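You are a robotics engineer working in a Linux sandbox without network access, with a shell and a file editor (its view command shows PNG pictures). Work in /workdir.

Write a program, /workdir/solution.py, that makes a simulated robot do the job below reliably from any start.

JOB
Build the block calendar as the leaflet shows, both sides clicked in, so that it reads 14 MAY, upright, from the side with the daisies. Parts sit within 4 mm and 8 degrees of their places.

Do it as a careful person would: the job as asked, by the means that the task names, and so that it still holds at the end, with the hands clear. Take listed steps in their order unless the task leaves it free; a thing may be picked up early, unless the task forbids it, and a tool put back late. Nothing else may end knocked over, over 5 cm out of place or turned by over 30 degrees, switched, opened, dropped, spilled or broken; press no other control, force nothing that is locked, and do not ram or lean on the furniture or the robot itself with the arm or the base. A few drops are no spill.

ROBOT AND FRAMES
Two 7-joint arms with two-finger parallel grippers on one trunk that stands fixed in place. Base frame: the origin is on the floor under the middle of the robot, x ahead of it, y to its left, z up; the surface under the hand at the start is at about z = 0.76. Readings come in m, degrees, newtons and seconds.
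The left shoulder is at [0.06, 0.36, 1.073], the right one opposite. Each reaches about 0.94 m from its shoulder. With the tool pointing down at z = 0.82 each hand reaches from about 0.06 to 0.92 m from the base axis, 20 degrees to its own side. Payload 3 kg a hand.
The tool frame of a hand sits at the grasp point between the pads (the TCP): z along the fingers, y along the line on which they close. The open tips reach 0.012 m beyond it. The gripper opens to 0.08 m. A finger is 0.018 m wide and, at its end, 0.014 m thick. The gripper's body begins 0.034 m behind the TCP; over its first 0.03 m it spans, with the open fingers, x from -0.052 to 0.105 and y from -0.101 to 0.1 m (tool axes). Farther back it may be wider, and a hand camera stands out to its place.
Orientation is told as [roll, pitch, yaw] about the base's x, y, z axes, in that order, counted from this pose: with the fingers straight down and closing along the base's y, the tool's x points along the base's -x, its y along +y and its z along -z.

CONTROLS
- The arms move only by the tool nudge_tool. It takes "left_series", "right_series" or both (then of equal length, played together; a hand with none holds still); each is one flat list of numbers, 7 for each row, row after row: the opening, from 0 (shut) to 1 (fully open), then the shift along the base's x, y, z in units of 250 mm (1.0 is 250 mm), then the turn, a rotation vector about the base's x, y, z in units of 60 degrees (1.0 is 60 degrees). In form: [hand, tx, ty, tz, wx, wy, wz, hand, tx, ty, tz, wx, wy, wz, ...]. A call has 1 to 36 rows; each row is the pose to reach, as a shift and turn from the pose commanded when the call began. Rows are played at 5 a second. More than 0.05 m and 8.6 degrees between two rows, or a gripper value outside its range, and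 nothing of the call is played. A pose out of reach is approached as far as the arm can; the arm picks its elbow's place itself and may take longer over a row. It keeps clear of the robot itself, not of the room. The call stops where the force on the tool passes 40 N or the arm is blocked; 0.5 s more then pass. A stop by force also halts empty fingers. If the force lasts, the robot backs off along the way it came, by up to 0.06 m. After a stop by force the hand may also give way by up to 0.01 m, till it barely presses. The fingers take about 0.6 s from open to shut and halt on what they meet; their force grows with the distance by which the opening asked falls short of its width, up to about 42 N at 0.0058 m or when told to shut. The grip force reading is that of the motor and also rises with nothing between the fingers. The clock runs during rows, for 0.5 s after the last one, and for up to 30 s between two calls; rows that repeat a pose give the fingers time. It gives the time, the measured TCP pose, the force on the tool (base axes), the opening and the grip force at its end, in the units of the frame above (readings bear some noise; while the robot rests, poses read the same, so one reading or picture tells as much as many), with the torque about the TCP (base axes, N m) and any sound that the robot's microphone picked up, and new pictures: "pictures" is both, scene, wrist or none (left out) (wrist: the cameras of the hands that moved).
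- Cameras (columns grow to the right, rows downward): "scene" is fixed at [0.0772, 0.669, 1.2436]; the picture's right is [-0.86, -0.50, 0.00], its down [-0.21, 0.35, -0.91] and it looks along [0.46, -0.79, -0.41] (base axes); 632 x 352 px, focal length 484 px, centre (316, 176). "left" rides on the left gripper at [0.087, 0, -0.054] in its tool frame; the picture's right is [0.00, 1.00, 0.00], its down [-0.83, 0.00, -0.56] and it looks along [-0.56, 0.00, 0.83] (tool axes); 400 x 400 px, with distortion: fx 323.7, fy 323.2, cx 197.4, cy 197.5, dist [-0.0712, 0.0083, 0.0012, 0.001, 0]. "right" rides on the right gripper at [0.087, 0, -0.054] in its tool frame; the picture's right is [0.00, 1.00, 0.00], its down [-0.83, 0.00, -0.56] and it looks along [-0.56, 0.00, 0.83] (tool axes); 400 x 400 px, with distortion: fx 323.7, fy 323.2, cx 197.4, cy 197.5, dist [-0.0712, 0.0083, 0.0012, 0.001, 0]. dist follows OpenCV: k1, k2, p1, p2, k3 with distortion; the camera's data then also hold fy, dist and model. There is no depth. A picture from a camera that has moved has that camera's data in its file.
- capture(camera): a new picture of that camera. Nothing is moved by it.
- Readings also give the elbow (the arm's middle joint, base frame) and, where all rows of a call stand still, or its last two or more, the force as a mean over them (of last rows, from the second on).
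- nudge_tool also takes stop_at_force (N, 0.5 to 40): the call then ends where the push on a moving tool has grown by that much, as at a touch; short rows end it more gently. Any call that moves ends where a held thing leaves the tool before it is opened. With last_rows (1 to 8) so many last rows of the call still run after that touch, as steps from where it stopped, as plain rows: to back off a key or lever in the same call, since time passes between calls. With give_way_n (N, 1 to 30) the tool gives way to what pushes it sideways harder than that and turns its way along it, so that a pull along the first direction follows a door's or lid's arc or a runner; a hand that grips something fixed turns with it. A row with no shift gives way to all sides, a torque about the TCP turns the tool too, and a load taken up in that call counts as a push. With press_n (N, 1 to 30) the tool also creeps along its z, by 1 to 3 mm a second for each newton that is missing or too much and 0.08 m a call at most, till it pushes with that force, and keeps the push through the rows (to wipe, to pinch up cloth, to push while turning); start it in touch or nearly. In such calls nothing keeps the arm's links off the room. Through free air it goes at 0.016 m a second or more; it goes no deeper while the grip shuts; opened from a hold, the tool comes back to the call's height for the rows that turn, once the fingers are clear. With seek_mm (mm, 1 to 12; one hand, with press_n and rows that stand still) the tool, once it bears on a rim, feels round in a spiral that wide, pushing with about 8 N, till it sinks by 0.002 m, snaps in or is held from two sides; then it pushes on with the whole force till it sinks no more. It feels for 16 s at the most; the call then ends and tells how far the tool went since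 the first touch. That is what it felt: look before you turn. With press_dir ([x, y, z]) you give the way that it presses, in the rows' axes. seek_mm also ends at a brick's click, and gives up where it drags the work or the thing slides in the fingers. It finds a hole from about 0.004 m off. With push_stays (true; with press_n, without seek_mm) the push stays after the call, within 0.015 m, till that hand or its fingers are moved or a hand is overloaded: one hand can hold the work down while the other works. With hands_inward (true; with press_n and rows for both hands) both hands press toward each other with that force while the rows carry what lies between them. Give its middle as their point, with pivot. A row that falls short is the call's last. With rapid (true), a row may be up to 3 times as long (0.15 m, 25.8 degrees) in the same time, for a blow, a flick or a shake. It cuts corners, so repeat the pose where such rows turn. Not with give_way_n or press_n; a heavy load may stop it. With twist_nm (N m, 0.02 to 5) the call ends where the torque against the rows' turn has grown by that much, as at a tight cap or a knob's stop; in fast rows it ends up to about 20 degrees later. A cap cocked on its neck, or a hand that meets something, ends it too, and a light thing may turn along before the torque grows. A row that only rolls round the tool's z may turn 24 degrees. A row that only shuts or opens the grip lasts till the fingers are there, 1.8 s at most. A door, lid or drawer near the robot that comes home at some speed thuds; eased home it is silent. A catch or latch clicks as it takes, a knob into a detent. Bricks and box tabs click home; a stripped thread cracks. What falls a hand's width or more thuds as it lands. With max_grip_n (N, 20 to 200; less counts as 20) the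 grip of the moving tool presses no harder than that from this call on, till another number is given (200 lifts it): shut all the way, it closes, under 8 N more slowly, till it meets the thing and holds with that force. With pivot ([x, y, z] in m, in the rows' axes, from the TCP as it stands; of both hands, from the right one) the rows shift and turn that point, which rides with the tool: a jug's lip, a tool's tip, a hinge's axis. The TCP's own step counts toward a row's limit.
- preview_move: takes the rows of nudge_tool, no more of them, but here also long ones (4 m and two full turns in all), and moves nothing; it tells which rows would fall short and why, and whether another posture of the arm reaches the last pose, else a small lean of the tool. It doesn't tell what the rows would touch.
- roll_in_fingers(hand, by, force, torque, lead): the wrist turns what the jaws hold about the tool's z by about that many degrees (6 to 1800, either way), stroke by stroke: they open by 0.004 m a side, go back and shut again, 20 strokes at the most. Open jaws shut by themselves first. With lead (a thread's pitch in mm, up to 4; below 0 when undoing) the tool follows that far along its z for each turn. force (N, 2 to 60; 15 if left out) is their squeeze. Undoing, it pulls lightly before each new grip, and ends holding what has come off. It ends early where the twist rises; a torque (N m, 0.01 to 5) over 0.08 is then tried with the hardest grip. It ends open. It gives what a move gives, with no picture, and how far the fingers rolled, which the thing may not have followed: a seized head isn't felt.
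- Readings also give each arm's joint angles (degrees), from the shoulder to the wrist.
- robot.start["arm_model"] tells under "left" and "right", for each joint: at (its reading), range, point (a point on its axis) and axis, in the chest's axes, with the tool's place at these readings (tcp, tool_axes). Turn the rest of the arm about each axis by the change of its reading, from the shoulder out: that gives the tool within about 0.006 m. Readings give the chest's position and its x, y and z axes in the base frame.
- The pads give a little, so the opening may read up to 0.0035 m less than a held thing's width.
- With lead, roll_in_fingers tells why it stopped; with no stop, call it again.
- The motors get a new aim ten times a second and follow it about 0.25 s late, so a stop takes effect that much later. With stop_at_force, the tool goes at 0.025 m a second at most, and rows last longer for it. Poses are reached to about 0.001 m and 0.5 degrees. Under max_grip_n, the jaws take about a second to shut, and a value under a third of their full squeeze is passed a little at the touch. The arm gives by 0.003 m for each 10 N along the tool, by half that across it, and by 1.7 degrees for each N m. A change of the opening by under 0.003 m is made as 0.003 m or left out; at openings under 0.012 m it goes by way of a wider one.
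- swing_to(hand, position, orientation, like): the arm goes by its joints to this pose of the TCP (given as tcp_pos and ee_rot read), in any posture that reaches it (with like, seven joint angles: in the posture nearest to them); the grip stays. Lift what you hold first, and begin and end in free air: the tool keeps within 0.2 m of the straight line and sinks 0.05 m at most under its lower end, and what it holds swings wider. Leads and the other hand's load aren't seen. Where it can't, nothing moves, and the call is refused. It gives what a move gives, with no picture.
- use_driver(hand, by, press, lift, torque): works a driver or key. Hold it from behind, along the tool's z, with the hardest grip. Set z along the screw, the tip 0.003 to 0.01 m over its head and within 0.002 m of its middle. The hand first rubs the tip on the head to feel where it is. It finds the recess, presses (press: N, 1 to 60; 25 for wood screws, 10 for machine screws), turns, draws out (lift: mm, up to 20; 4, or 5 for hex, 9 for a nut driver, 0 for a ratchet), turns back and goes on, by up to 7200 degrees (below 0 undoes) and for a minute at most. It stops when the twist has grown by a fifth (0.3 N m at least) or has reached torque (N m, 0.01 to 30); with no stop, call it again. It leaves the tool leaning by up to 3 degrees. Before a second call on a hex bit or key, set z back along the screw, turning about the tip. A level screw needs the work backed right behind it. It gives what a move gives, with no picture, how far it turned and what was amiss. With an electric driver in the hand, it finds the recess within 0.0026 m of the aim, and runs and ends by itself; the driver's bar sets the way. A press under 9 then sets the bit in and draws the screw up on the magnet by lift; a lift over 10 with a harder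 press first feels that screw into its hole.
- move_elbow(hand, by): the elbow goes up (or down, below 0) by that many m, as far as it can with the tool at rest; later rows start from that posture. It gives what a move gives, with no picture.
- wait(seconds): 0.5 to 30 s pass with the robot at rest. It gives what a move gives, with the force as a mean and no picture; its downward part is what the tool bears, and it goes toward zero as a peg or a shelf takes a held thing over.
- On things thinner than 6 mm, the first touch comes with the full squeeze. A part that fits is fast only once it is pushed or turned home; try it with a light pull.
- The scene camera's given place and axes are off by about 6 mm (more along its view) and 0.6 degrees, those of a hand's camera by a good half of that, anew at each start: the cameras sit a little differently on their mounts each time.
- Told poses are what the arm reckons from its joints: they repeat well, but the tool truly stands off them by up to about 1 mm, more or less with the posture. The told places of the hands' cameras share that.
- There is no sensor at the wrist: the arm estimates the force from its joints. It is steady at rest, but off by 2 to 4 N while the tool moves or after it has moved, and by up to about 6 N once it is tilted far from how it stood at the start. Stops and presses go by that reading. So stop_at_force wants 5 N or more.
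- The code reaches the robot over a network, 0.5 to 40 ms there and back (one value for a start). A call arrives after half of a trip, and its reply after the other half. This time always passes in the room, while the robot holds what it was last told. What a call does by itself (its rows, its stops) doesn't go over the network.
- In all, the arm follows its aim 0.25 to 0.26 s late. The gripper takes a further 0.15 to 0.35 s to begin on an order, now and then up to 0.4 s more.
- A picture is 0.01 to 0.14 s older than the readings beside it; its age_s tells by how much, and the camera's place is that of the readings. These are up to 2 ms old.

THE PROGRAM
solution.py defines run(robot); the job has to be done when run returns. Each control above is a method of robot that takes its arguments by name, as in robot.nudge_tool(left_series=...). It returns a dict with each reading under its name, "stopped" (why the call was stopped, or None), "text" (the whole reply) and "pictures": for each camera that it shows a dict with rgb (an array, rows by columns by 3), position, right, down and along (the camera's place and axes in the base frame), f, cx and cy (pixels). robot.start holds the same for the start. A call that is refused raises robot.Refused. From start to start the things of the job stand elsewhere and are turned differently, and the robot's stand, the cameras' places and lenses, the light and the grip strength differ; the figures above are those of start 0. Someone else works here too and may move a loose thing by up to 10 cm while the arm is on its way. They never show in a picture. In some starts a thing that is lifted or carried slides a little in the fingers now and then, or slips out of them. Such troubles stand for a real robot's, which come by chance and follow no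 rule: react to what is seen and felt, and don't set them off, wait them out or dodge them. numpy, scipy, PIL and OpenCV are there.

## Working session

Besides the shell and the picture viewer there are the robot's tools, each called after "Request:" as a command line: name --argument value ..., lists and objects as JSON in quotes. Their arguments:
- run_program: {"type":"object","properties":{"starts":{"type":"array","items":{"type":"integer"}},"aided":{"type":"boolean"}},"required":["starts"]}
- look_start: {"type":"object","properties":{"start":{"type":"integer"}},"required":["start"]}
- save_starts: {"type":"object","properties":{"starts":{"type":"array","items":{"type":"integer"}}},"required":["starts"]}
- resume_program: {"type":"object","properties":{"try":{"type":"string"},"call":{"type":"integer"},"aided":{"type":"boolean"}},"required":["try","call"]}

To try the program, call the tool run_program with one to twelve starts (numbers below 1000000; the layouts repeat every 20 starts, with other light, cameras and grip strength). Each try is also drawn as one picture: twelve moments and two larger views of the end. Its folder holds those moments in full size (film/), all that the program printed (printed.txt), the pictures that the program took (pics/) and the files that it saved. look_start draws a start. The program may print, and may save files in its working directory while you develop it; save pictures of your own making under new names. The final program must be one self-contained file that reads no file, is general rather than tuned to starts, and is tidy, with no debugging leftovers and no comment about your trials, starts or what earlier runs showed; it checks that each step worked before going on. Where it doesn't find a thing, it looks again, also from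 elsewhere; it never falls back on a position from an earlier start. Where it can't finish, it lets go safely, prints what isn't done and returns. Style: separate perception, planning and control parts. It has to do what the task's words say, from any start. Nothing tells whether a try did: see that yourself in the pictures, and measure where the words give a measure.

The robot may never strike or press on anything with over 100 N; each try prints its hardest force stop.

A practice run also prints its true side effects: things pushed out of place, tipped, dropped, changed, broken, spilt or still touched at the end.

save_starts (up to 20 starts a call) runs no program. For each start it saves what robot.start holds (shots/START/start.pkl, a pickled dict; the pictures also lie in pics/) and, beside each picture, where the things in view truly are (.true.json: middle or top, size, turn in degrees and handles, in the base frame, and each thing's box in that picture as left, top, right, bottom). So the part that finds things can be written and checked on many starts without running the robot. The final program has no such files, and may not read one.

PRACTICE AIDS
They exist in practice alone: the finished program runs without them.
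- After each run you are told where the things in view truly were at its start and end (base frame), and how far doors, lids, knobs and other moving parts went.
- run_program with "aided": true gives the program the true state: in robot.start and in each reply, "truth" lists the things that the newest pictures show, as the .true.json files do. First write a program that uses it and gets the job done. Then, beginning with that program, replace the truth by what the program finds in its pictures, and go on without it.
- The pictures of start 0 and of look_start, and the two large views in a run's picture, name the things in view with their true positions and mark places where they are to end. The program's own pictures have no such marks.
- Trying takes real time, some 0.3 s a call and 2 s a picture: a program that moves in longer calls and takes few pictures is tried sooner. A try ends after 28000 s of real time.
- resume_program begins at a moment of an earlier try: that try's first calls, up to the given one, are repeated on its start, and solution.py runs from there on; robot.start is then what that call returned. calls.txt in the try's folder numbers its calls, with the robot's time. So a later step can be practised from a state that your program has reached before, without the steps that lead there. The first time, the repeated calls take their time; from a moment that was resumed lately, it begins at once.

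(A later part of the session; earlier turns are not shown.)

Request:
run_program --starts '[19,1,2,3]' --aided true

```text
start 19: the program ran to its end; ended at 376 s after 188 calls; force stops 0; side effects: none; picture: runs/019_start19/film.png
truly, at the start (base frame, m): green month bar middle [0.638, -0.077, 0.772], turned -113.0 degrees; orange month bar middle [0.696, -0.249, 0.772], turned -83.0 degrees; yellow month bar middle [0.568, 0.11, 0.772], turned 10.0 degrees; pink date cube middle [0.543, 0.192, 0.785], turned -83.0 degrees; blue date cube middle [0.697, 0.335, 0.785], turned -55.0 degrees; calendar roof middle [0.57, 0.01, 0.771], turned -90.0 degrees; calendar side middle [0.715, 0.283, 0.809], turned -90.0 degrees; calendar side middle [0.715, 0.237, 0.809], turned -90.0 degrees; calendar plinth middle [0.677, 0.06, 0.78], turned -90.0 degrees; teal work board middle [0.645, 0.06, 0.77], turned -90.0 degrees
truly, at the end (base frame, m): green month bar middle [0.623, 0.211, 0.772], turned -90.0 degrees; orange month bar middle [0.696, -0.249, 0.772], turned -83.0 degrees; yellow month bar middle [0.568, 0.11, 0.772], turned 10.0 degrees; pink date cube middle [0.543, 0.192, 0.785], turned -83.0 degrees; blue date cube middle [0.697, 0.335, 0.785], turned -55.0 degrees; calendar roof middle [0.57, 0.01, 0.771], turned -90.0 degrees; calendar side middle [0.685, 0.103, 0.811], turned -90.0 degrees; calendar side middle [0.685, 0.017, 0.811], turned -90.0 degrees
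truly, parts that move: top right drawer cabinet drawer slides from 0 (shut) to 315 (open) mm: 0 at the start, 0 to 0 on the way, 0 at the end; embosser lever turns from -22 (shut) to 2 (open) degrees: -22 at the start, -22 to -22 on the way, -22 at the end; biscuit clip lever turns from 0 (shut) to 16 (open) degrees: -0 at the start, -0 to -0 on the way, -0 at the end; lemon print bag clip lever turns from 0 (shut) to 20 (open) degrees: -0 at the start, -0 to -0 on the way, -0 at the end
[115] Trying again: the green bar doesn't go down into its place.
[149] Trying again: the green bar doesn't go down into its place.
[182] Trying again: the green bar doesn't go down into its place.
[185] Not finished, as the green bar slipped out of the fingers. Not in place: green bar, orange bar, yellow bar, pink cube, blue cube, roof.

start 1: the program ran to its end; ended at 512 s after 246 calls; force stops 0; side effects: none; picture: runs/019_start1/film.png
truly, at the start (base frame, m): green month bar middle [0.644, -0.269, 0.772], turned 107.0 degrees; orange month bar middle [0.774, -0.223, 0.772], turned 69.0 degrees; yellow month bar middle [0.721, -0.116, 0.772], turned -140.0 degrees; pink date cube middle [0.7, 0.287, 0.785], turned -34.0 degrees; blue date cube middle [0.728, 0.118, 0.785], turned 49.0 degrees; calendar roof middle [0.625, 0.014, 0.771], turned -75.0 degrees; calendar side middle [0.765, 0.233, 0.809], turned -90.0 degrees; calendar side middle [0.765, 0.187, 0.809], turned -90.0 degrees; teal work board middle [0.695, 0.01, 0.77], turned -90.0 degrees; calendar plinth middle [0.727, 0.01, 0.78], turned -90.0 degrees; long marker cap middle [0.921, 0.332, 0.775], turned 83.0 degrees; box lid middle [0.92, -0.36, 0.857], turned -90.0 degrees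; lemon print bag clip lever middle [0.927, 0.432, 0.781], turned to -0.0 degrees (shut 0.0, open 20.0); lilac crystal pen middle [0.955, 0.348, 0.774], turned 85.0 degrees; lemon print bag clip middle [0.93, 0.433, 0.775], turned -69.0 degrees
truly, at the end (base frame, m): green month bar middle [0.75, -0.003, 0.788], turned 62.0 degrees; orange month bar middle [0.774, -0.223, 0.772], turned 69.0 degrees; yellow month bar middle [0.721, -0.116, 0.772], turned -140.0 degrees; pink date cube middle [0.7, 0.287, 0.785], turned -34.0 degrees; blue date cube middle [0.728, 0.118, 0.785], turned 49.0 degrees; calendar roof middle [0.625, 0.014, 0.771], turned -75.0 degrees; calendar side middle [0.752, 0.048, 0.811], turned -84.0 degrees; calendar side middle [0.762, -0.037, 0.811], turned -84.0 degrees
truly, parts that move: lemon print bag clip lever turns from 0 (shut) to 20 (open) degrees: -0 at the start, -0 to -0 on the way, -0 at the end; top right drawer cabinet drawer slides from 0 (shut) to 315 (open) mm: 0 at the start, 0 to 0 on the way, 0 at the end; embosser lever turns from -22 (shut) to 2 (open) degrees: -22 at the start, -22 to -22 on the way, -22 at the end; second right drawer cabinet drawer slides from 0 (shut) to 315 (open) mm: 0 at the start, 0 to 0 on the way, 0 at the end; biscuit clip lever turns from 0 (shut) to 16 (open) degrees: -0 at the start, -0 to -0 on the way, -0 at the end
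[96] Trying again: the green bar isn't where it was.
[125] Trying again: the green bar doesn't go down into its place.
[158] Trying again: the green bar doesn't go down into its place.
[170] Trying again: the green bar isn't where it was.
[205] Trying again: there is no room for the fingers at the green bar.
[209] Trying again: the green bar isn't where it was.
[214] Trying again: the green bar isn't where it was.
[218] Trying again: there is no way to move the green bar.
[222] Trying again: the green bar isn't where it was.
[226] Trying again: the green bar isn't where it was.
[231] Trying again: the green bar isn't where it was.
[238] Trying again: the green bar isn't where it was.
[245] Trying again: there is no way to move the green bar.
[245] Not finished, as there is no way to move the green bar. Not in place: green bar, orange bar, yellow bar, pink cube, blue cube, roof.

start 2: the program ran to its end; ended at 365 s after 181 calls; force stops 0; side effects: none; picture: runs/019_start2/film.png
truly, at the start (base frame, m): green month bar middle [0.749, -0.284, 0.772], turned 83.0 degrees; orange month bar middle [0.573, -0.041, 0.772], turned -29.0 degrees; yellow month bar middle [0.572, -0.196, 0.772], turned 115.0 degrees; pink date cube middle [0.632, -0.149, 0.785], turned 95.0 degrees; blue date cube middle [0.596, 0.227, 0.785], turned -105.0 degrees; calendar roof middle [0.581, -0.336, 0.771], turned -2.0 degrees; calendar side middle [0.715, 0.183, 0.809], turned -90.0 degrees; calendar side middle [0.715, 0.137, 0.809], turned -90.0 degrees; teal work board middle [0.645, -0.04, 0.77], turned -90.0 degrees; calendar plinth middle [0.677, -0.04, 0.78], turned -90.0 degrees; long marker cap middle [0.871, 0.282, 0.775], turned 83.0 degrees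; lemon print bag clip lever middle [0.878, 0.382, 0.781], turned to -0.0 degrees (shut 0.0, open 20.0); lilac crystal pen middle [0.905, 0.298, 0.774], turned 85.0 degrees; lemon print bag clip middle [0.88, 0.383, 0.775], turned -69.0 degrees; white pencil middle [0.925, 0.287, 0.774], turned 83.0 degrees; grey floral bag clip lever middle [0.87, 0.418, 0.781], turned to -0.0 degrees (shut 0.0, open 20.0)
truly, at the end (base frame, m): green month bar middle [0.699, -0.051, 0.788], turned 62.0 degrees; orange month bar middle [0.573, -0.041, 0.772], turned -29.0 degrees; yellow month bar middle [0.572, -0.196, 0.772], turned 115.0 degrees; pink date cube middle [0.632, -0.149, 0.785], turned 95.0 degrees; blue date cube middle [0.596, 0.227, 0.785], turned -105.0 degrees; calendar roof middle [0.581, -0.336, 0.771], turned -2.0 degrees; calendar side middle [0.701, 0.0, 0.811], turned -84.0 degrees; calendar side middle [0.71, -0.086, 0.811], turned -84.0 degrees
truly, parts that move: lemon print bag clip lever turns from 0 (shut) to 20 (open) degrees: -0 at the start, -0 to -0 on the way, -0 at the end; grey floral bag clip lever turns from 0 (shut) to 20 (open) degrees: -0 at the start, -0 to -0 on the way, -0 at the end; top right drawer cabinet drawer slides from 0 (shut) to 315 (open) mm: 0 at the start, 0 to 0 on the way, 0 at the end; second right drawer cabinet drawer slides from 0 (shut) to 315 (open) mm: 0 at the start, 0 to 0 on the way, 0 at the end; embosser lever turns from -22 (shut) to 2 (open) degrees: -22 at the start, -22 to -22 on the way, -22 at the end; biscuit clip lever turns from 0 (shut) to 16 (open) degrees: -0 at the start, -0 to -0 on the way, -0 at the end
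[121] Trying again: the green bar isn't where it was.
[126] Trying again: there is no room for the fingers at the green bar.
[130] Trying again: the green bar isn't where it was.
[135] Trying again: the green bar isn't where it was.
[140] Trying again: there is no room for the fingers at the green bar.
[144] Trying again: the green bar isn't where it was.
[157] Trying again: the fingers didn't close on the green bar.
[163] Trying again: the green bar isn't where it was.
[168] Trying again: the green bar isn't where it was.
[173] Trying again: the green bar isn't where it was.
[178] Trying again: there is no room for the fingers at the green bar.
[179] Trying again: there is no way to move the green bar.
[180] Trying again: there is no way to move the green bar.
[180] Not finished, as there is no way to move the green bar. Not in place: green bar, orange bar, yellow bar, pink cube, blue cube, roof.

start 3: the program ran to its end; ended at 569 s after 303 calls; force stops 0; side effects: none; picture: runs/019_start3/film.png
truly, at the start (base frame, m): green month bar middle [0.73, -0.102, 0.772], turned 60.0 degrees; orange month bar middle [0.69, -0.005, 0.772], turned -53.0 degrees; yellow month bar middle [0.545, -0.083, 0.772], turned -56.0 degrees; pink date cube middle [0.657, 0.208, 0.785], turned 41.0 degrees; blue date cube middle [0.655, 0.392, 0.785], turned 167.0 degrees; calendar roof middle [0.57, 0.06, 0.771], turned -90.0 degrees; calendar side middle [0.715, 0.333, 0.809], turned -90.0 degrees; calendar side middle [0.715, 0.287, 0.809], turned -90.0 degrees; calendar plinth middle [0.677, 0.11, 0.78], turned -90.0 degrees; teal work board middle [0.645, 0.11, 0.77], turned -90.0 degrees; box lid middle [0.87, -0.26, 0.857], turned -90.0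 degrees; gift box middle [0.87, -0.26, 0.808], turned -90.0 degrees; calendar leaflet middle [0.876, 0.109, 0.893], turned -90.0 degrees; blue card offcut middle [0.91, -0.121, 0.76], turned -28.0 degrees
truly, at the end (base frame, m): green month bar middle [0.703, 0.111, 0.788], turned 91.0 degrees; orange month bar middle [0.69, 0.111, 0.788], turned -89.0 degrees; yellow month bar middle [0.678, 0.11, 0.788], turned -89.0 degrees; pink date cube middle [0.689, 0.13, 0.813], turned -90.0 degrees; blue date cube middle [0.689, 0.091, 0.813], turned -90.0 degrees; calendar roof middle [0.69, 0.111, 0.842], turned -89.0 degrees; calendar side middle [0.689, 0.153, 0.811], turned -90.0 degrees; calendar side middle [0.69, 0.068, 0.811], turned -90.0 degrees
truly, parts that move: lemon print bag clip lever turns from 0 (shut) to 20 (open) degrees: -0 at the start, -0 to -0 on the way, -0 at the end; top right drawer cabinet drawer slides from 0 (shut) to 315 (open) mm: 0 at the start, 0 to 0 on the way, 0 at the end; biscuit clip lever turns from 0 (shut) to 16 (open) degrees: -0 at the start, -0 to -0 on the way, -0 at the end; second right drawer cabinet drawer slides from 0 (shut) to 315 (open) mm: 0 at the start, 0 to 0 on the way, 0 at the end; embosser lever turns from -22 (shut) to 2 (open) degrees: -22 at the start, -22 to -22 on the way, -22 at the end
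[267] Trying again: the right hand has no clear way.
[302] The calendar is built and reads 14 MAY.
```

```bash
cd /workdir; ls; ls src dev; wc -l src/*; ls -d runs/* 2>/dev/null | tail -20
```

```text
dev
pics
runs
shots
solution.py
src
start0
dev:
a.png
b.png
base.py
base2.py
build.py
colstat.py
dims.py
ed.py
fit0.py
glyphs.pkl
glyphs.py
leaf.png
lib.py
logrobot.py
m.png
m0.png
m1.png
mk.sh
mont.py
plan_all.py
rect.py
smoke.py
t_collect.py
t_prev.py
tab.py
tab2.py
tr.py
trace.py

src:
00_head.py
10_geom.py
15_parts.py
20_percept.py
22_mount.py
23_marks.py
24_find.py
30_plan_arm.py
32_plan_route.py
34_plan_grasp.py
40_control.py
50_cell.py
60_job.py
   22 src/00_head.py
  214 src/10_geom.py
  210 src/15_parts.py
  293 src/20_percept.py
   50 src/22_mount.py
   70 src/23_marks.py
   91 src/24_find.py
  119 src/30_plan_arm.py
   67 src/32_plan_route.py
  276 src/34_plan_grasp.py
  135 src/40_control.py
  226 src/50_cell.py
  285 src/60_job.py
 2058 total
runs/012_start1
runs/012_start11
runs/012_start13
runs/012_start18
runs/012_start2
runs/012_start3
runs/012_start5
runs/012_start8
runs/013_start19
runs/014_start19
runs/015_start19
runs/016_start19
runs/017_start19
runs/017_start4
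runs/018_start19
runs/018_start4
runs/019_start1
runs/019_start19
runs/019_start2
runs/019_start3
```

```bash
cd /workdir; cat src/00_head.py src/10_geom.py src/15_parts.py
```

```text
"""Builds the block calendar so that it reads 14 MAY from the side with the daisies.

Geometry    poses, the parts' shapes and their places in the calendar
Perception  finds the parts by colour and fits their edges in the hand cameras' pictures
Planning    chooses hands, grasps, viewpoints and paths that are in reach and clear
Control     moves the arms, grips and presses
Job         the leaflet's steps in order, each one checked before the next

Lengths are in metres and angles in degrees. A pose is a 4 x 4 matrix in the base frame.
"""
import collections
import copy
import functools
import itertools

import cv2
import numpy as np
from scipy.spatial import KDTree
from scipy.spatial.transform import Rotation

MM = 0.001
EX, EY, EZ = np.eye(3)


# ======================================================================================
# Geometry
# ======================================================================================

def pose(position=(0, 0, 0), rotation=None):
    result = np.eye(4)
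    result[:3, 3] = position
    if rotation is not None:
        result[:3, :3] = rotation
    return result


def turn(axis, degrees):
    """The rotation matrix for an angle about a unit axis."""
    return cv2.Rodrigues(np.asarray(axis, float) * np.radians(degrees))[0]


def inverse(frame):
    back = frame[:3, :3].T
    return pose(-back @ frame[:3, 3], back)


def apply(frame, points):
    return np.asarray(points) @ frame[:3, :3].T + frame[:3, 3]


def shifted(frame, shift):
    return pose(frame[:3, 3] + shift, frame[:3, :3])


def twisted(frame, twist):
    """The frame shifted by twist[:3] and turned about its origin by twist[3:] (radians)."""
    return pose(frame[:3, 3] + twist[:3], cv2.Rodrigues(np.array(twist[3:]))[0] @ frame[:3, :3])


def twist_between(start, end):
    spin = Rotation.from_matrix(end[:3, :3] @ start[:3, :3].T).as_rotvec()
    return np.concatenate([end[:3, 3] - start[:3, 3], spin])


def distance_and_angle(start, end):
    twist = twist_between(start, end)
    return np.linalg.norm(twist[:3]), np.degrees(np.linalg.norm(twist[3:]))


def heading(vector):
    return np.degrees(np.arctan2(vector[1], vector[0]))


def levelled(rotation):
    """The rotation, tilted by the least that sets one of its axes upright."""
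    axis = np.argmax(np.abs(rotation[2]))
    up = rotation[:, axis] * np.sign(rotation[2, axis])
    return Rotation.align_vectors([EZ], [up])[0].as_matrix() @ rotation


def tilt(frame):
    """By how many degrees none of the frame's axes is upright."""
    return np.degrees(np.arccos(min(np.abs(frame[2, :3]).max(), 1.0)))


def unit(vector):
    return vector / np.linalg.norm(vector)


def prism_edges(outline, axis, low, high):
    """The edges of an outline that is drawn out from low to high along an axis."""
    ends = [np.insert(np.array(outline, float), axis, level, axis=1) for level in (low, high)]
    rims = [(end[i - 1], end[i]) for end in ends for i in range(len(outline))]
    return rims + list(zip(*ends))


def block_edges(block):
    x0, x1, y0, y1, z0, z1 = block
    return prism_edges([(x0, y0), (x1, y0), (x1, y1), (x0, y1)], 2, z0, z1)


def right_angle_turns():
    """The 24 rotations that bring a cube onto itself."""
    return np.round(Rotation.create_group("O").as_matrix())


class Boxes:
    """A set of oriented boxes."""

    FAR = 0.03

    def __init__(self, centres, axes, halves):
        self.centres, self.axes, self.halves = centres, axes, halves

    @classmethod
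    def between(cls, spans):
        """Boxes along the axes from their spans (x0, x1, y0, y1, z0, z1) in millimetres."""
        spans = np.array(spans, float).reshape(-1, 3, 2) * MM
        axes = np.tile(np.eye(3), (len(spans), 1, 1))
        return cls(spans.mean(2), axes, np.abs(spans[..., 1] - spans[..., 0]) / 2)

    @classmethod
    def union(cls, sets):
        sets = [cls.between([])] + list(sets)
        return cls(*(np.concatenate([getattr(boxes, field) for boxes in sets])
                     for field in ("centres", "axes", "halves")))

    def moved(self, frame):
        return Boxes(apply(frame, self.centres), frame[:3, :3] @ self.axes, self.halves)

    def grown(self, margin):
        return Boxes(self.centres, self.axes, self.halves + margin)

    def _local(self, points):
        """Each point in the axes of each box."""
        along = (points @ self.axes.transpose(1, 0, 2).reshape(3, -1)).reshape(len(points), -1, 3)
        return along - np.einsum("ki,kij->kj", self.centres, self.axes)

    def distances(self, points):
        """The distance of each point from each box."""
        return np.linalg.norm(np.maximum(np.abs(self._local(points)) - self.halves, 0), axis=2)

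    def hide(self, points, eye):
        """Tells for each point whether a box lies between it and the eye."""
        if not len(points) or not len(self.centres):
            return np.zeros(len(points), bool)
        start = self._local(points)
        way = self._local(eye[None]) - start
        way[np.abs(way) < 1e-9] = 1e-9
        halves = self.halves - 0.05 * MM
        first, second = (-halves - start) / way, (halves - start) / way
        enter, leave = np.minimum(first, second).max(2), np.maximum(first, second).min(2)
        return ((enter < leave) & (leave > 0) & (enter < 1)).any(1)

    def clearance(self, frames, others):
        """The gap to the other boxes (FAR at most, below 0 in overlap) at each of the frames."""
        frames = np.asarray(frames).reshape(-1, 4, 4)
        gaps = np.full(len(frames), self.FAR)
        if not len(frames) or not len(self.centres) or not len(others.centres):
            return gaps
        centres = self.centres @ frames[:, :3, :3].transpose(0, 2, 1) + frames[:, None, :3, 3]
        apart = others.distances(centres.reshape(-1, 3)).reshape(*centres.shape[:2], -1)
        radii = np.linalg.norm(self.halves, axis=1)[:, None]
        at, own, other = np.nonzero(apart - radii < self.FAR / 2)
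        back = (frames[at, :3, :3] @ self.axes[own]).transpose(0, 2, 1)
        relative = back @ others.axes[other]
        offset = back @ (others.centres[other] - centres[at, own])[..., None]
        theirs = relative.transpose(0, 2, 1)
        crossed = np.cross(np.eye(3)[None, :, None], theirs[:, None]).reshape(-1, 9, 3)
        lines = np.concatenate([np.broadcast_to(np.eye(3), theirs.shape), theirs, crossed], 1)
        lengths = np.linalg.norm(lines, axis=2)
        split = (np.abs(lines @ offset) - np.abs(lines) @ self.halves[own][..., None]
                 - np.abs(lines @ relative) @ others.halves[other][..., None])[..., 0]
        split = np.where(lengths > 0.02, split / np.maximum(lengths, 0.02), -1.0)
        np.minimum.at(gaps, at, split.max(1))
        return gaps


class Shape:
    """A rigid shape, given in millimetres.

    blocks: boxes that make up its outside; the first one is where it is gripped
    edges: what a camera can see of it (the blocks' edges if left out)
    solids: boxes that make it up with its slots left open
    rounding: the radius of a plain block's edges
    """

    def __init__(self, blocks, edges=None, solids=None, rounding=0.0):
        if edges is None:
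            edges = [edge for block in blocks for edge in block_edges(block)]
        self.blocks = Boxes.between(blocks)
        self.solids = Boxes.between(solids or blocks)
        self.edges, self.rounding = np.array(edges, float) * MM, rounding * MM
        self.half = self.blocks.halves[0]
        self.corners = self._lattice((-1, 1), 0.0)
        self.skin = self._lattice((-1, -0.5, 0, 0.5, 1), 2 * MM)
        self.radius = np.linalg.norm(self.corners, axis=1).max()
        self.symmetries = [pose(rotation=rotation) for rotation in right_angle_turns()
                           if self._maps_onto_itself(rotation)]

    def _lattice(self, steps, inset):
        signs = np.array([sign for sign in itertools.product(steps, repeat=3)
                          if np.abs(sign).max() == 1])
        return np.concatenate([centre + signs * (half - inset) for centre, half
                               in zip(self.blocks.centres, self.blocks.halves)])

    def _maps_onto_itself(self, rotation):
        gaps = np.linalg.norm((self.corners @ rotation.T)[:, None] - self.corners, axis=2)
        return gaps.min(1).max() < 0.1 * MM

    def edge_insets(self, eye):
        """For each edge, from where it would be if it were sharp to where the eye sees it."""
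        middles, ways = self.edges.mean(1), self.edges[:, 1] - self.edges[:, 0]
        outward = np.sign(middles) * (ways == 0)
        rim = np.cross(ways, eye - middles)
        rim *= (np.sign((rim * outward).sum(1)) / np.linalg.norm(rim, axis=1))[:, None]
        outline = (rim * outward >= 0).all(1)[:, None]
        return self.rounding * (np.where(outline, rim, outward / np.sqrt(2)) - outward)

    def depth(self, rotation):
        """How far the shape reaches below its origin when it is turned so."""
        return -(self.corners @ rotation[2]).min()

    @property
    def stance(self):
        """A rotation in which the shape lies flat."""
        return turn(EY, 90) if self.half[0] < self.half[2] else np.eye(3)

    @property
    def period(self):
        """After how many degrees about the vertical the lying shape looks the same."""
        ups = [self.stance @ same[:3, :3] @ self.stance[2] for same in self.symmetries]
        return 360 // sum(up[2] > 0.5 for up in ups)

    def resting(self, rotation, x, y, floor):
        return pose((x, y, floor + self.depth(rotation)), rotation)


def slotted_shape(blocks, slots, edges):
    """A shape whose first block has two slots, given as spans, side by side along x."""
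    x0, x1, y0, y1, z0, z1 = blocks[0]
    left, right = slots
    solids = [(x0, x1, y0, left[2], z0, z1), (x0, x1, left[3], y1, z0, z1),
              (x0, left[0], y0, y1, z0, z1), (left[1], right[0], y0, y1, z0, z1),
              (right[1], x1, y0, y1, z0, z1)] + blocks[1:]
    return Shape(blocks, edges, solids)


def roof_shape():
    slab = (-58, 58, -25, 25, -5, 5)
    slots = [(x - 4.6, x + 4.6, -12.6, 12.6, -5, 5) for x in (-SIDE_X, SIDE_X)]
    edges = [edge for block in [slab] + slots for edge in block_edges(block)]
    return slotted_shape([slab], slots, edges)


def plinth_shape():
    """The plinth with the rail at its back. Its lowest edges lie in shade."""
    rail = (-37.5, 37.5, 27.5, 33.8, 0, 12)
    slots = [(x - 4.4, x + 4.4, -4.35, 20.35, -10.5, 0) for x in (-SIDE_X, SIDE_X)]
    edges = block_edges((-58, 58, -38, 38, -15, 0)) + block_edges(rail)[4:]
    edges += [edge for slot in slots for edge in block_edges(slot)[4:8]]
    return slotted_shape([(-58, 58, -38, 38, -16, 0), rail], slots, edges)


def side_shape():
    """A side with its short tab below and its long, bevelled tab above."""
    half = [(12, -37.5), (12, -27.5), (21, -27.5), (21, 27.5), (12, 27.5), (12, 39.3), (10.8, 40.5)]
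    outline = half + [(-y, z) for y, z in reversed(half)]
    return Shape([(-4.1, 4.1, -21, 21, -27.5, 27.5), (-4.1, 4.1, -12, 12, -37.5, 40.5)],
                 prism_edges(outline, 0, -4.1, 4.1))


class Part:
    """A thing with a shape and a colour.

    place: where it belongs, in millimetres from the middle of the plinth's top
    marks: what is printed on its faces as (glyph, outward normal, the glyph's up)
    Seen from the daisies, a part in its place has x to the right, y to the back and z up.
    """

    def __init__(self, name, shape, colour, place=(0, 0, 0), marks=()):
        self.name, self.shape, self.colour, self.marks = name, shape, colour, marks
        self.place = pose(np.array(place) * MM)

    def variants(self, frame):
        """All poses that serve as well as this one."""
        return [frame] if self.marks else [frame @ same for same in self.shape.symmetries]

    def nearest_variant(self, frame, other):
        return min(self.variants(frame), key=lambda option: distance_and_angle(option, other)[1])


def cube_marks(front, right, back, left, top):
    return [(front, -EY, EZ), (right, EX, EZ), (back, EY, EZ), (left, -EX, EZ), (top, EZ, EY)]


SIDE_X = 42.9
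SIDE, SLAB, BASE = side_shape(), roof_shape(), plinth_shape()
BAR = Shape([(-38, 38, -6.25, 6.25, -6.25, 6.25)], rounding=0.4)
CUBE = Shape([(-19, 19, -19, 19, -19, 19)], rounding=0.9)

PLINTH = Part("plinth", BASE, "wood")
LEFT_SIDE = Part("left side", SIDE, "cream", (-SIDE_X, 8, 27.5))
RIGHT_SIDE = Part("right side", SIDE, "cream", (SIDE_X, 8, 27.5))
GREEN_BAR = Part("green bar", BAR, "green", (0, 20.9, 6.25))
ORANGE_BAR = Part("orange bar", BAR, "orange", (0, 8.3, 6.25))
YELLOW_BAR = Part("yellow bar", BAR, "yellow", (0, -4.3, 6.25),
                  [("MAY", -EY, EZ), ("JUNE", EZ, EY), ("JULY", EY, EZ)])
PINK_CUBE = Part("pink cube", CUBE, "pink", (-19.4, 8, 31.5), cube_marks(*"16720"))
BLUE_CUBE = Part("blue cube", CUBE, "blue", (19.4, 8, 31.5), cube_marks(*"40123"))
ROOF = Part("roof", SLAB, "wood", (0, 8, 60))
BAR_DOORSTEP = pose(np.array([0, -25, 6.25]) * MM)
LEVELS = np.array([0, 12.5, 55]) * MM
STEPS = [RIGHT_SIDE, LEFT_SIDE, GREEN_BAR, ORANGE_BAR, YELLOW_BAR, PINK_CUBE, BLUE_CUBE, ROOF]

# The work board has its origin in the middle of its top, x to the right and y to the back.
# The rack that holds the sides is a part of it, and the leaflet leans behind its back edge.
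TABLE_HEIGHT = 0.76
BOARD_SIZE = np.array([620, 260, 6]) * MM
BOARD = Shape([(-310, 310, -130, 130, -6, 0)])
RACK = Shape([(-38, 38, -25, 25, -14, 0)])
RACK_ON_BOARD = pose(np.array([-200, 70, 14]) * MM)
RACK_SEATS = [pose(np.array([x, 0, 27.5]) * MM) for x in (23, -23)]
LEAFLET = Boxes.between([(-211, 211, 0, 60, 0, 298)]).moved(
    pose(np.array([0, 134, -6]) * MM, turn(EX, -26.8)))
GIFT_BOX = Part("gift box", Shape([(-65.5, 65.5, -65.5, 65.5, -97, -26),
                                   (-69.5, 69.5, -69.5, 69.5, -26, 0)]), "purple")

# The hand in the tool's frame: palm, the block opposite the camera, camera, strut and wrist.
TOOL_DOWN = np.diag([-1.0, 1.0, -1.0])
FINGER_REACH = 12 * MM
FINGER_THICKNESS = 14 * MM
WIDEST_GAP = 80 * MM
HAND_BODY = Boxes.between([
    (-20, 20, -101, 101, -44, -34), (-22.5, 22.5, -102, 102, -55, -44),
    (-24.5, 24.5, -103, 103, -65, -55), (-27, 27, -103, 103, -76, -65),
    (-32, 32, -104, 104, -110, -76), (-52, -29, -16, 16, -80, -44.5),
    (78, 106, -15, 15, -64, -46), (76, 113, -15, 15, -85, -57), (30, 78, -6, 6, -102, -74),
    (-48, 48, -88, 88, -140, -106), (-55, 55, -55, 55, -290, -140)])


def finger_boxes(gap):
    """Both fingers at an opening; the tips' corners are rounded."""
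    inner = gap / 2 / MM
    finger = [(6, 0, 14, 8, 12), (9, 0, 14, -7, 10), (10.5, 4, 20, -18, -7),
              (11, 10, 26, -34, -18)]
    return Boxes.between([(-half, half, side * (inner + y0), side * (inner + y1), z0, z1)
                          for side in (-1, 1) for half, y0, y1, z0, z1 in finger])


def hand_boxes(gap):
    return Boxes.union([HAND_BODY, finger_boxes(gap)])


class Scene:
    """What is known about the things on the table."""

    def __init__(self, board):
        self.board = board
        self.poses = {}
        self.built = []
        self.read = set()
        self.refuted = collections.defaultdict(list)

    @property
    def floor(self):
        return self.board[2, 3]

    @property
    def rack(self):
        return self.board @ RACK_ON_BOARD

    def on_board(self, points):
        return (np.abs(apply(inverse(self.board), points)[..., :2]) < BOARD_SIZE[:2] / 2).all(-1)

    def within_reach(self, points, size):
        """Tells whether a thing of that size can lie there: on the board or the table by it."""
        x, y = apply(inverse(self.board), points)[..., :2].T
        return (np.abs(x) < 0.36 + size) & (y > -0.135) & (y < 0.135 + min(size, 0.05))

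    def settled(self, part, frame):
        """The nearest pose in which the part rests level on what may be under it."""
        rotation = levelled(frame[:3, :3])
        heights = [self.floor - BOARD_SIZE[2] * (not self.on_board(frame[:3, 3]))]
        if PLINTH in self.poses and part is not PLINTH and self.over_plinth(frame[:3, 3]):
            heights = list(self.poses[PLINTH][2, 3] + LEVELS)
        centres = [height + part.shape.depth(rotation) for height in heights]
        if part.shape is SIDE and abs(rotation[2, 2]) > 0.5:
            centres = [(self.rack @ RACK_SEATS[0])[2, 3], self.place(part)[2, 3]]
            centres = [centres[bool(self.over_plinth(frame[:3, 3]))]]
        return pose((*frame[:2, 3], min(centres, key=lambda z: abs(z - frame[2, 3]))), rotation)

    def over_plinth(self, points):
        return (np.abs(apply(inverse(self.poses[PLINTH]), points)[..., :2]) < BASE.half[:2]).all(-1)

    def misplacement(self, part):
        """How far the part is off its place: a twist in the calendar's axes."""
        local = inverse(self.poses[PLINTH]) @ self.poses[part]
        return twist_between(part.nearest_variant(part.place, local), local)

    def place(self, part):
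        return self.poses[PLINTH] @ part.place

    def set_down(self, part):
        """Where the part is let go: a bar in front of the sides, to be pushed in from there."""
        return self.poses[PLINTH] @ (BAR_DOORSTEP if part.shape is BAR else part.place)

    def forget(self, part):
        self.poses.pop(part, None)
        self.read.discard(part)

    def move_board(self, frame):
        """Notes the board's pose; the sides in its rack go along."""
        for part in (LEFT_SIDE, RIGHT_SIDE):
            self.poses[part] = frame @ inverse(self.board) @ self.poses[part]
        self.board = frame

    def move_plinth(self, frame):
        """Notes the plinth's pose; what is built on it goes along."""
        for part in self.built:
            self.poses[part] = frame @ inverse(self.poses[PLINTH]) @ self.poses[part]
        self.poses[PLINTH] = frame

    def things(self, without=(), field="blocks"):
        """The rack and the loose things."""
        return Boxes.union([RACK.blocks.moved(self.rack)]
                           + [getattr(part.shape, field).moved(frame)
                              for part, frame in self.poses.items() if part not in without])

    def surroundings(self):
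        """The table, the board, the leaflet and room for whatever stands behind the board."""
        zones = [(-900, 900, -145, 900, -60, -6), (-900, -211, 160, 900, -6, 130),
                 (211, 900, 300 if GIFT_BOX in self.poses else 155, 900, -6, 130)]
        fixed = Boxes.union([BOARD.blocks, LEAFLET, Boxes.between(zones)]).moved(self.board)
        if GIFT_BOX not in self.poses:
            return fixed
        bow = Boxes.between([(-50, 50, -50, 50, 0, 28)]).moved(self.poses[GIFT_BOX])
        return Boxes.union([fixed, bow])

    def obstacles(self, without=()):
        return Boxes.union([self.surroundings(), self.things(without)])

    def calendar_before(self, part):
        """The room that the calendar will take up when the part's turn comes."""
        return Boxes.union(other.shape.blocks.moved(self.place(other))
                           for other in STEPS[:STEPS.index(part)])
```

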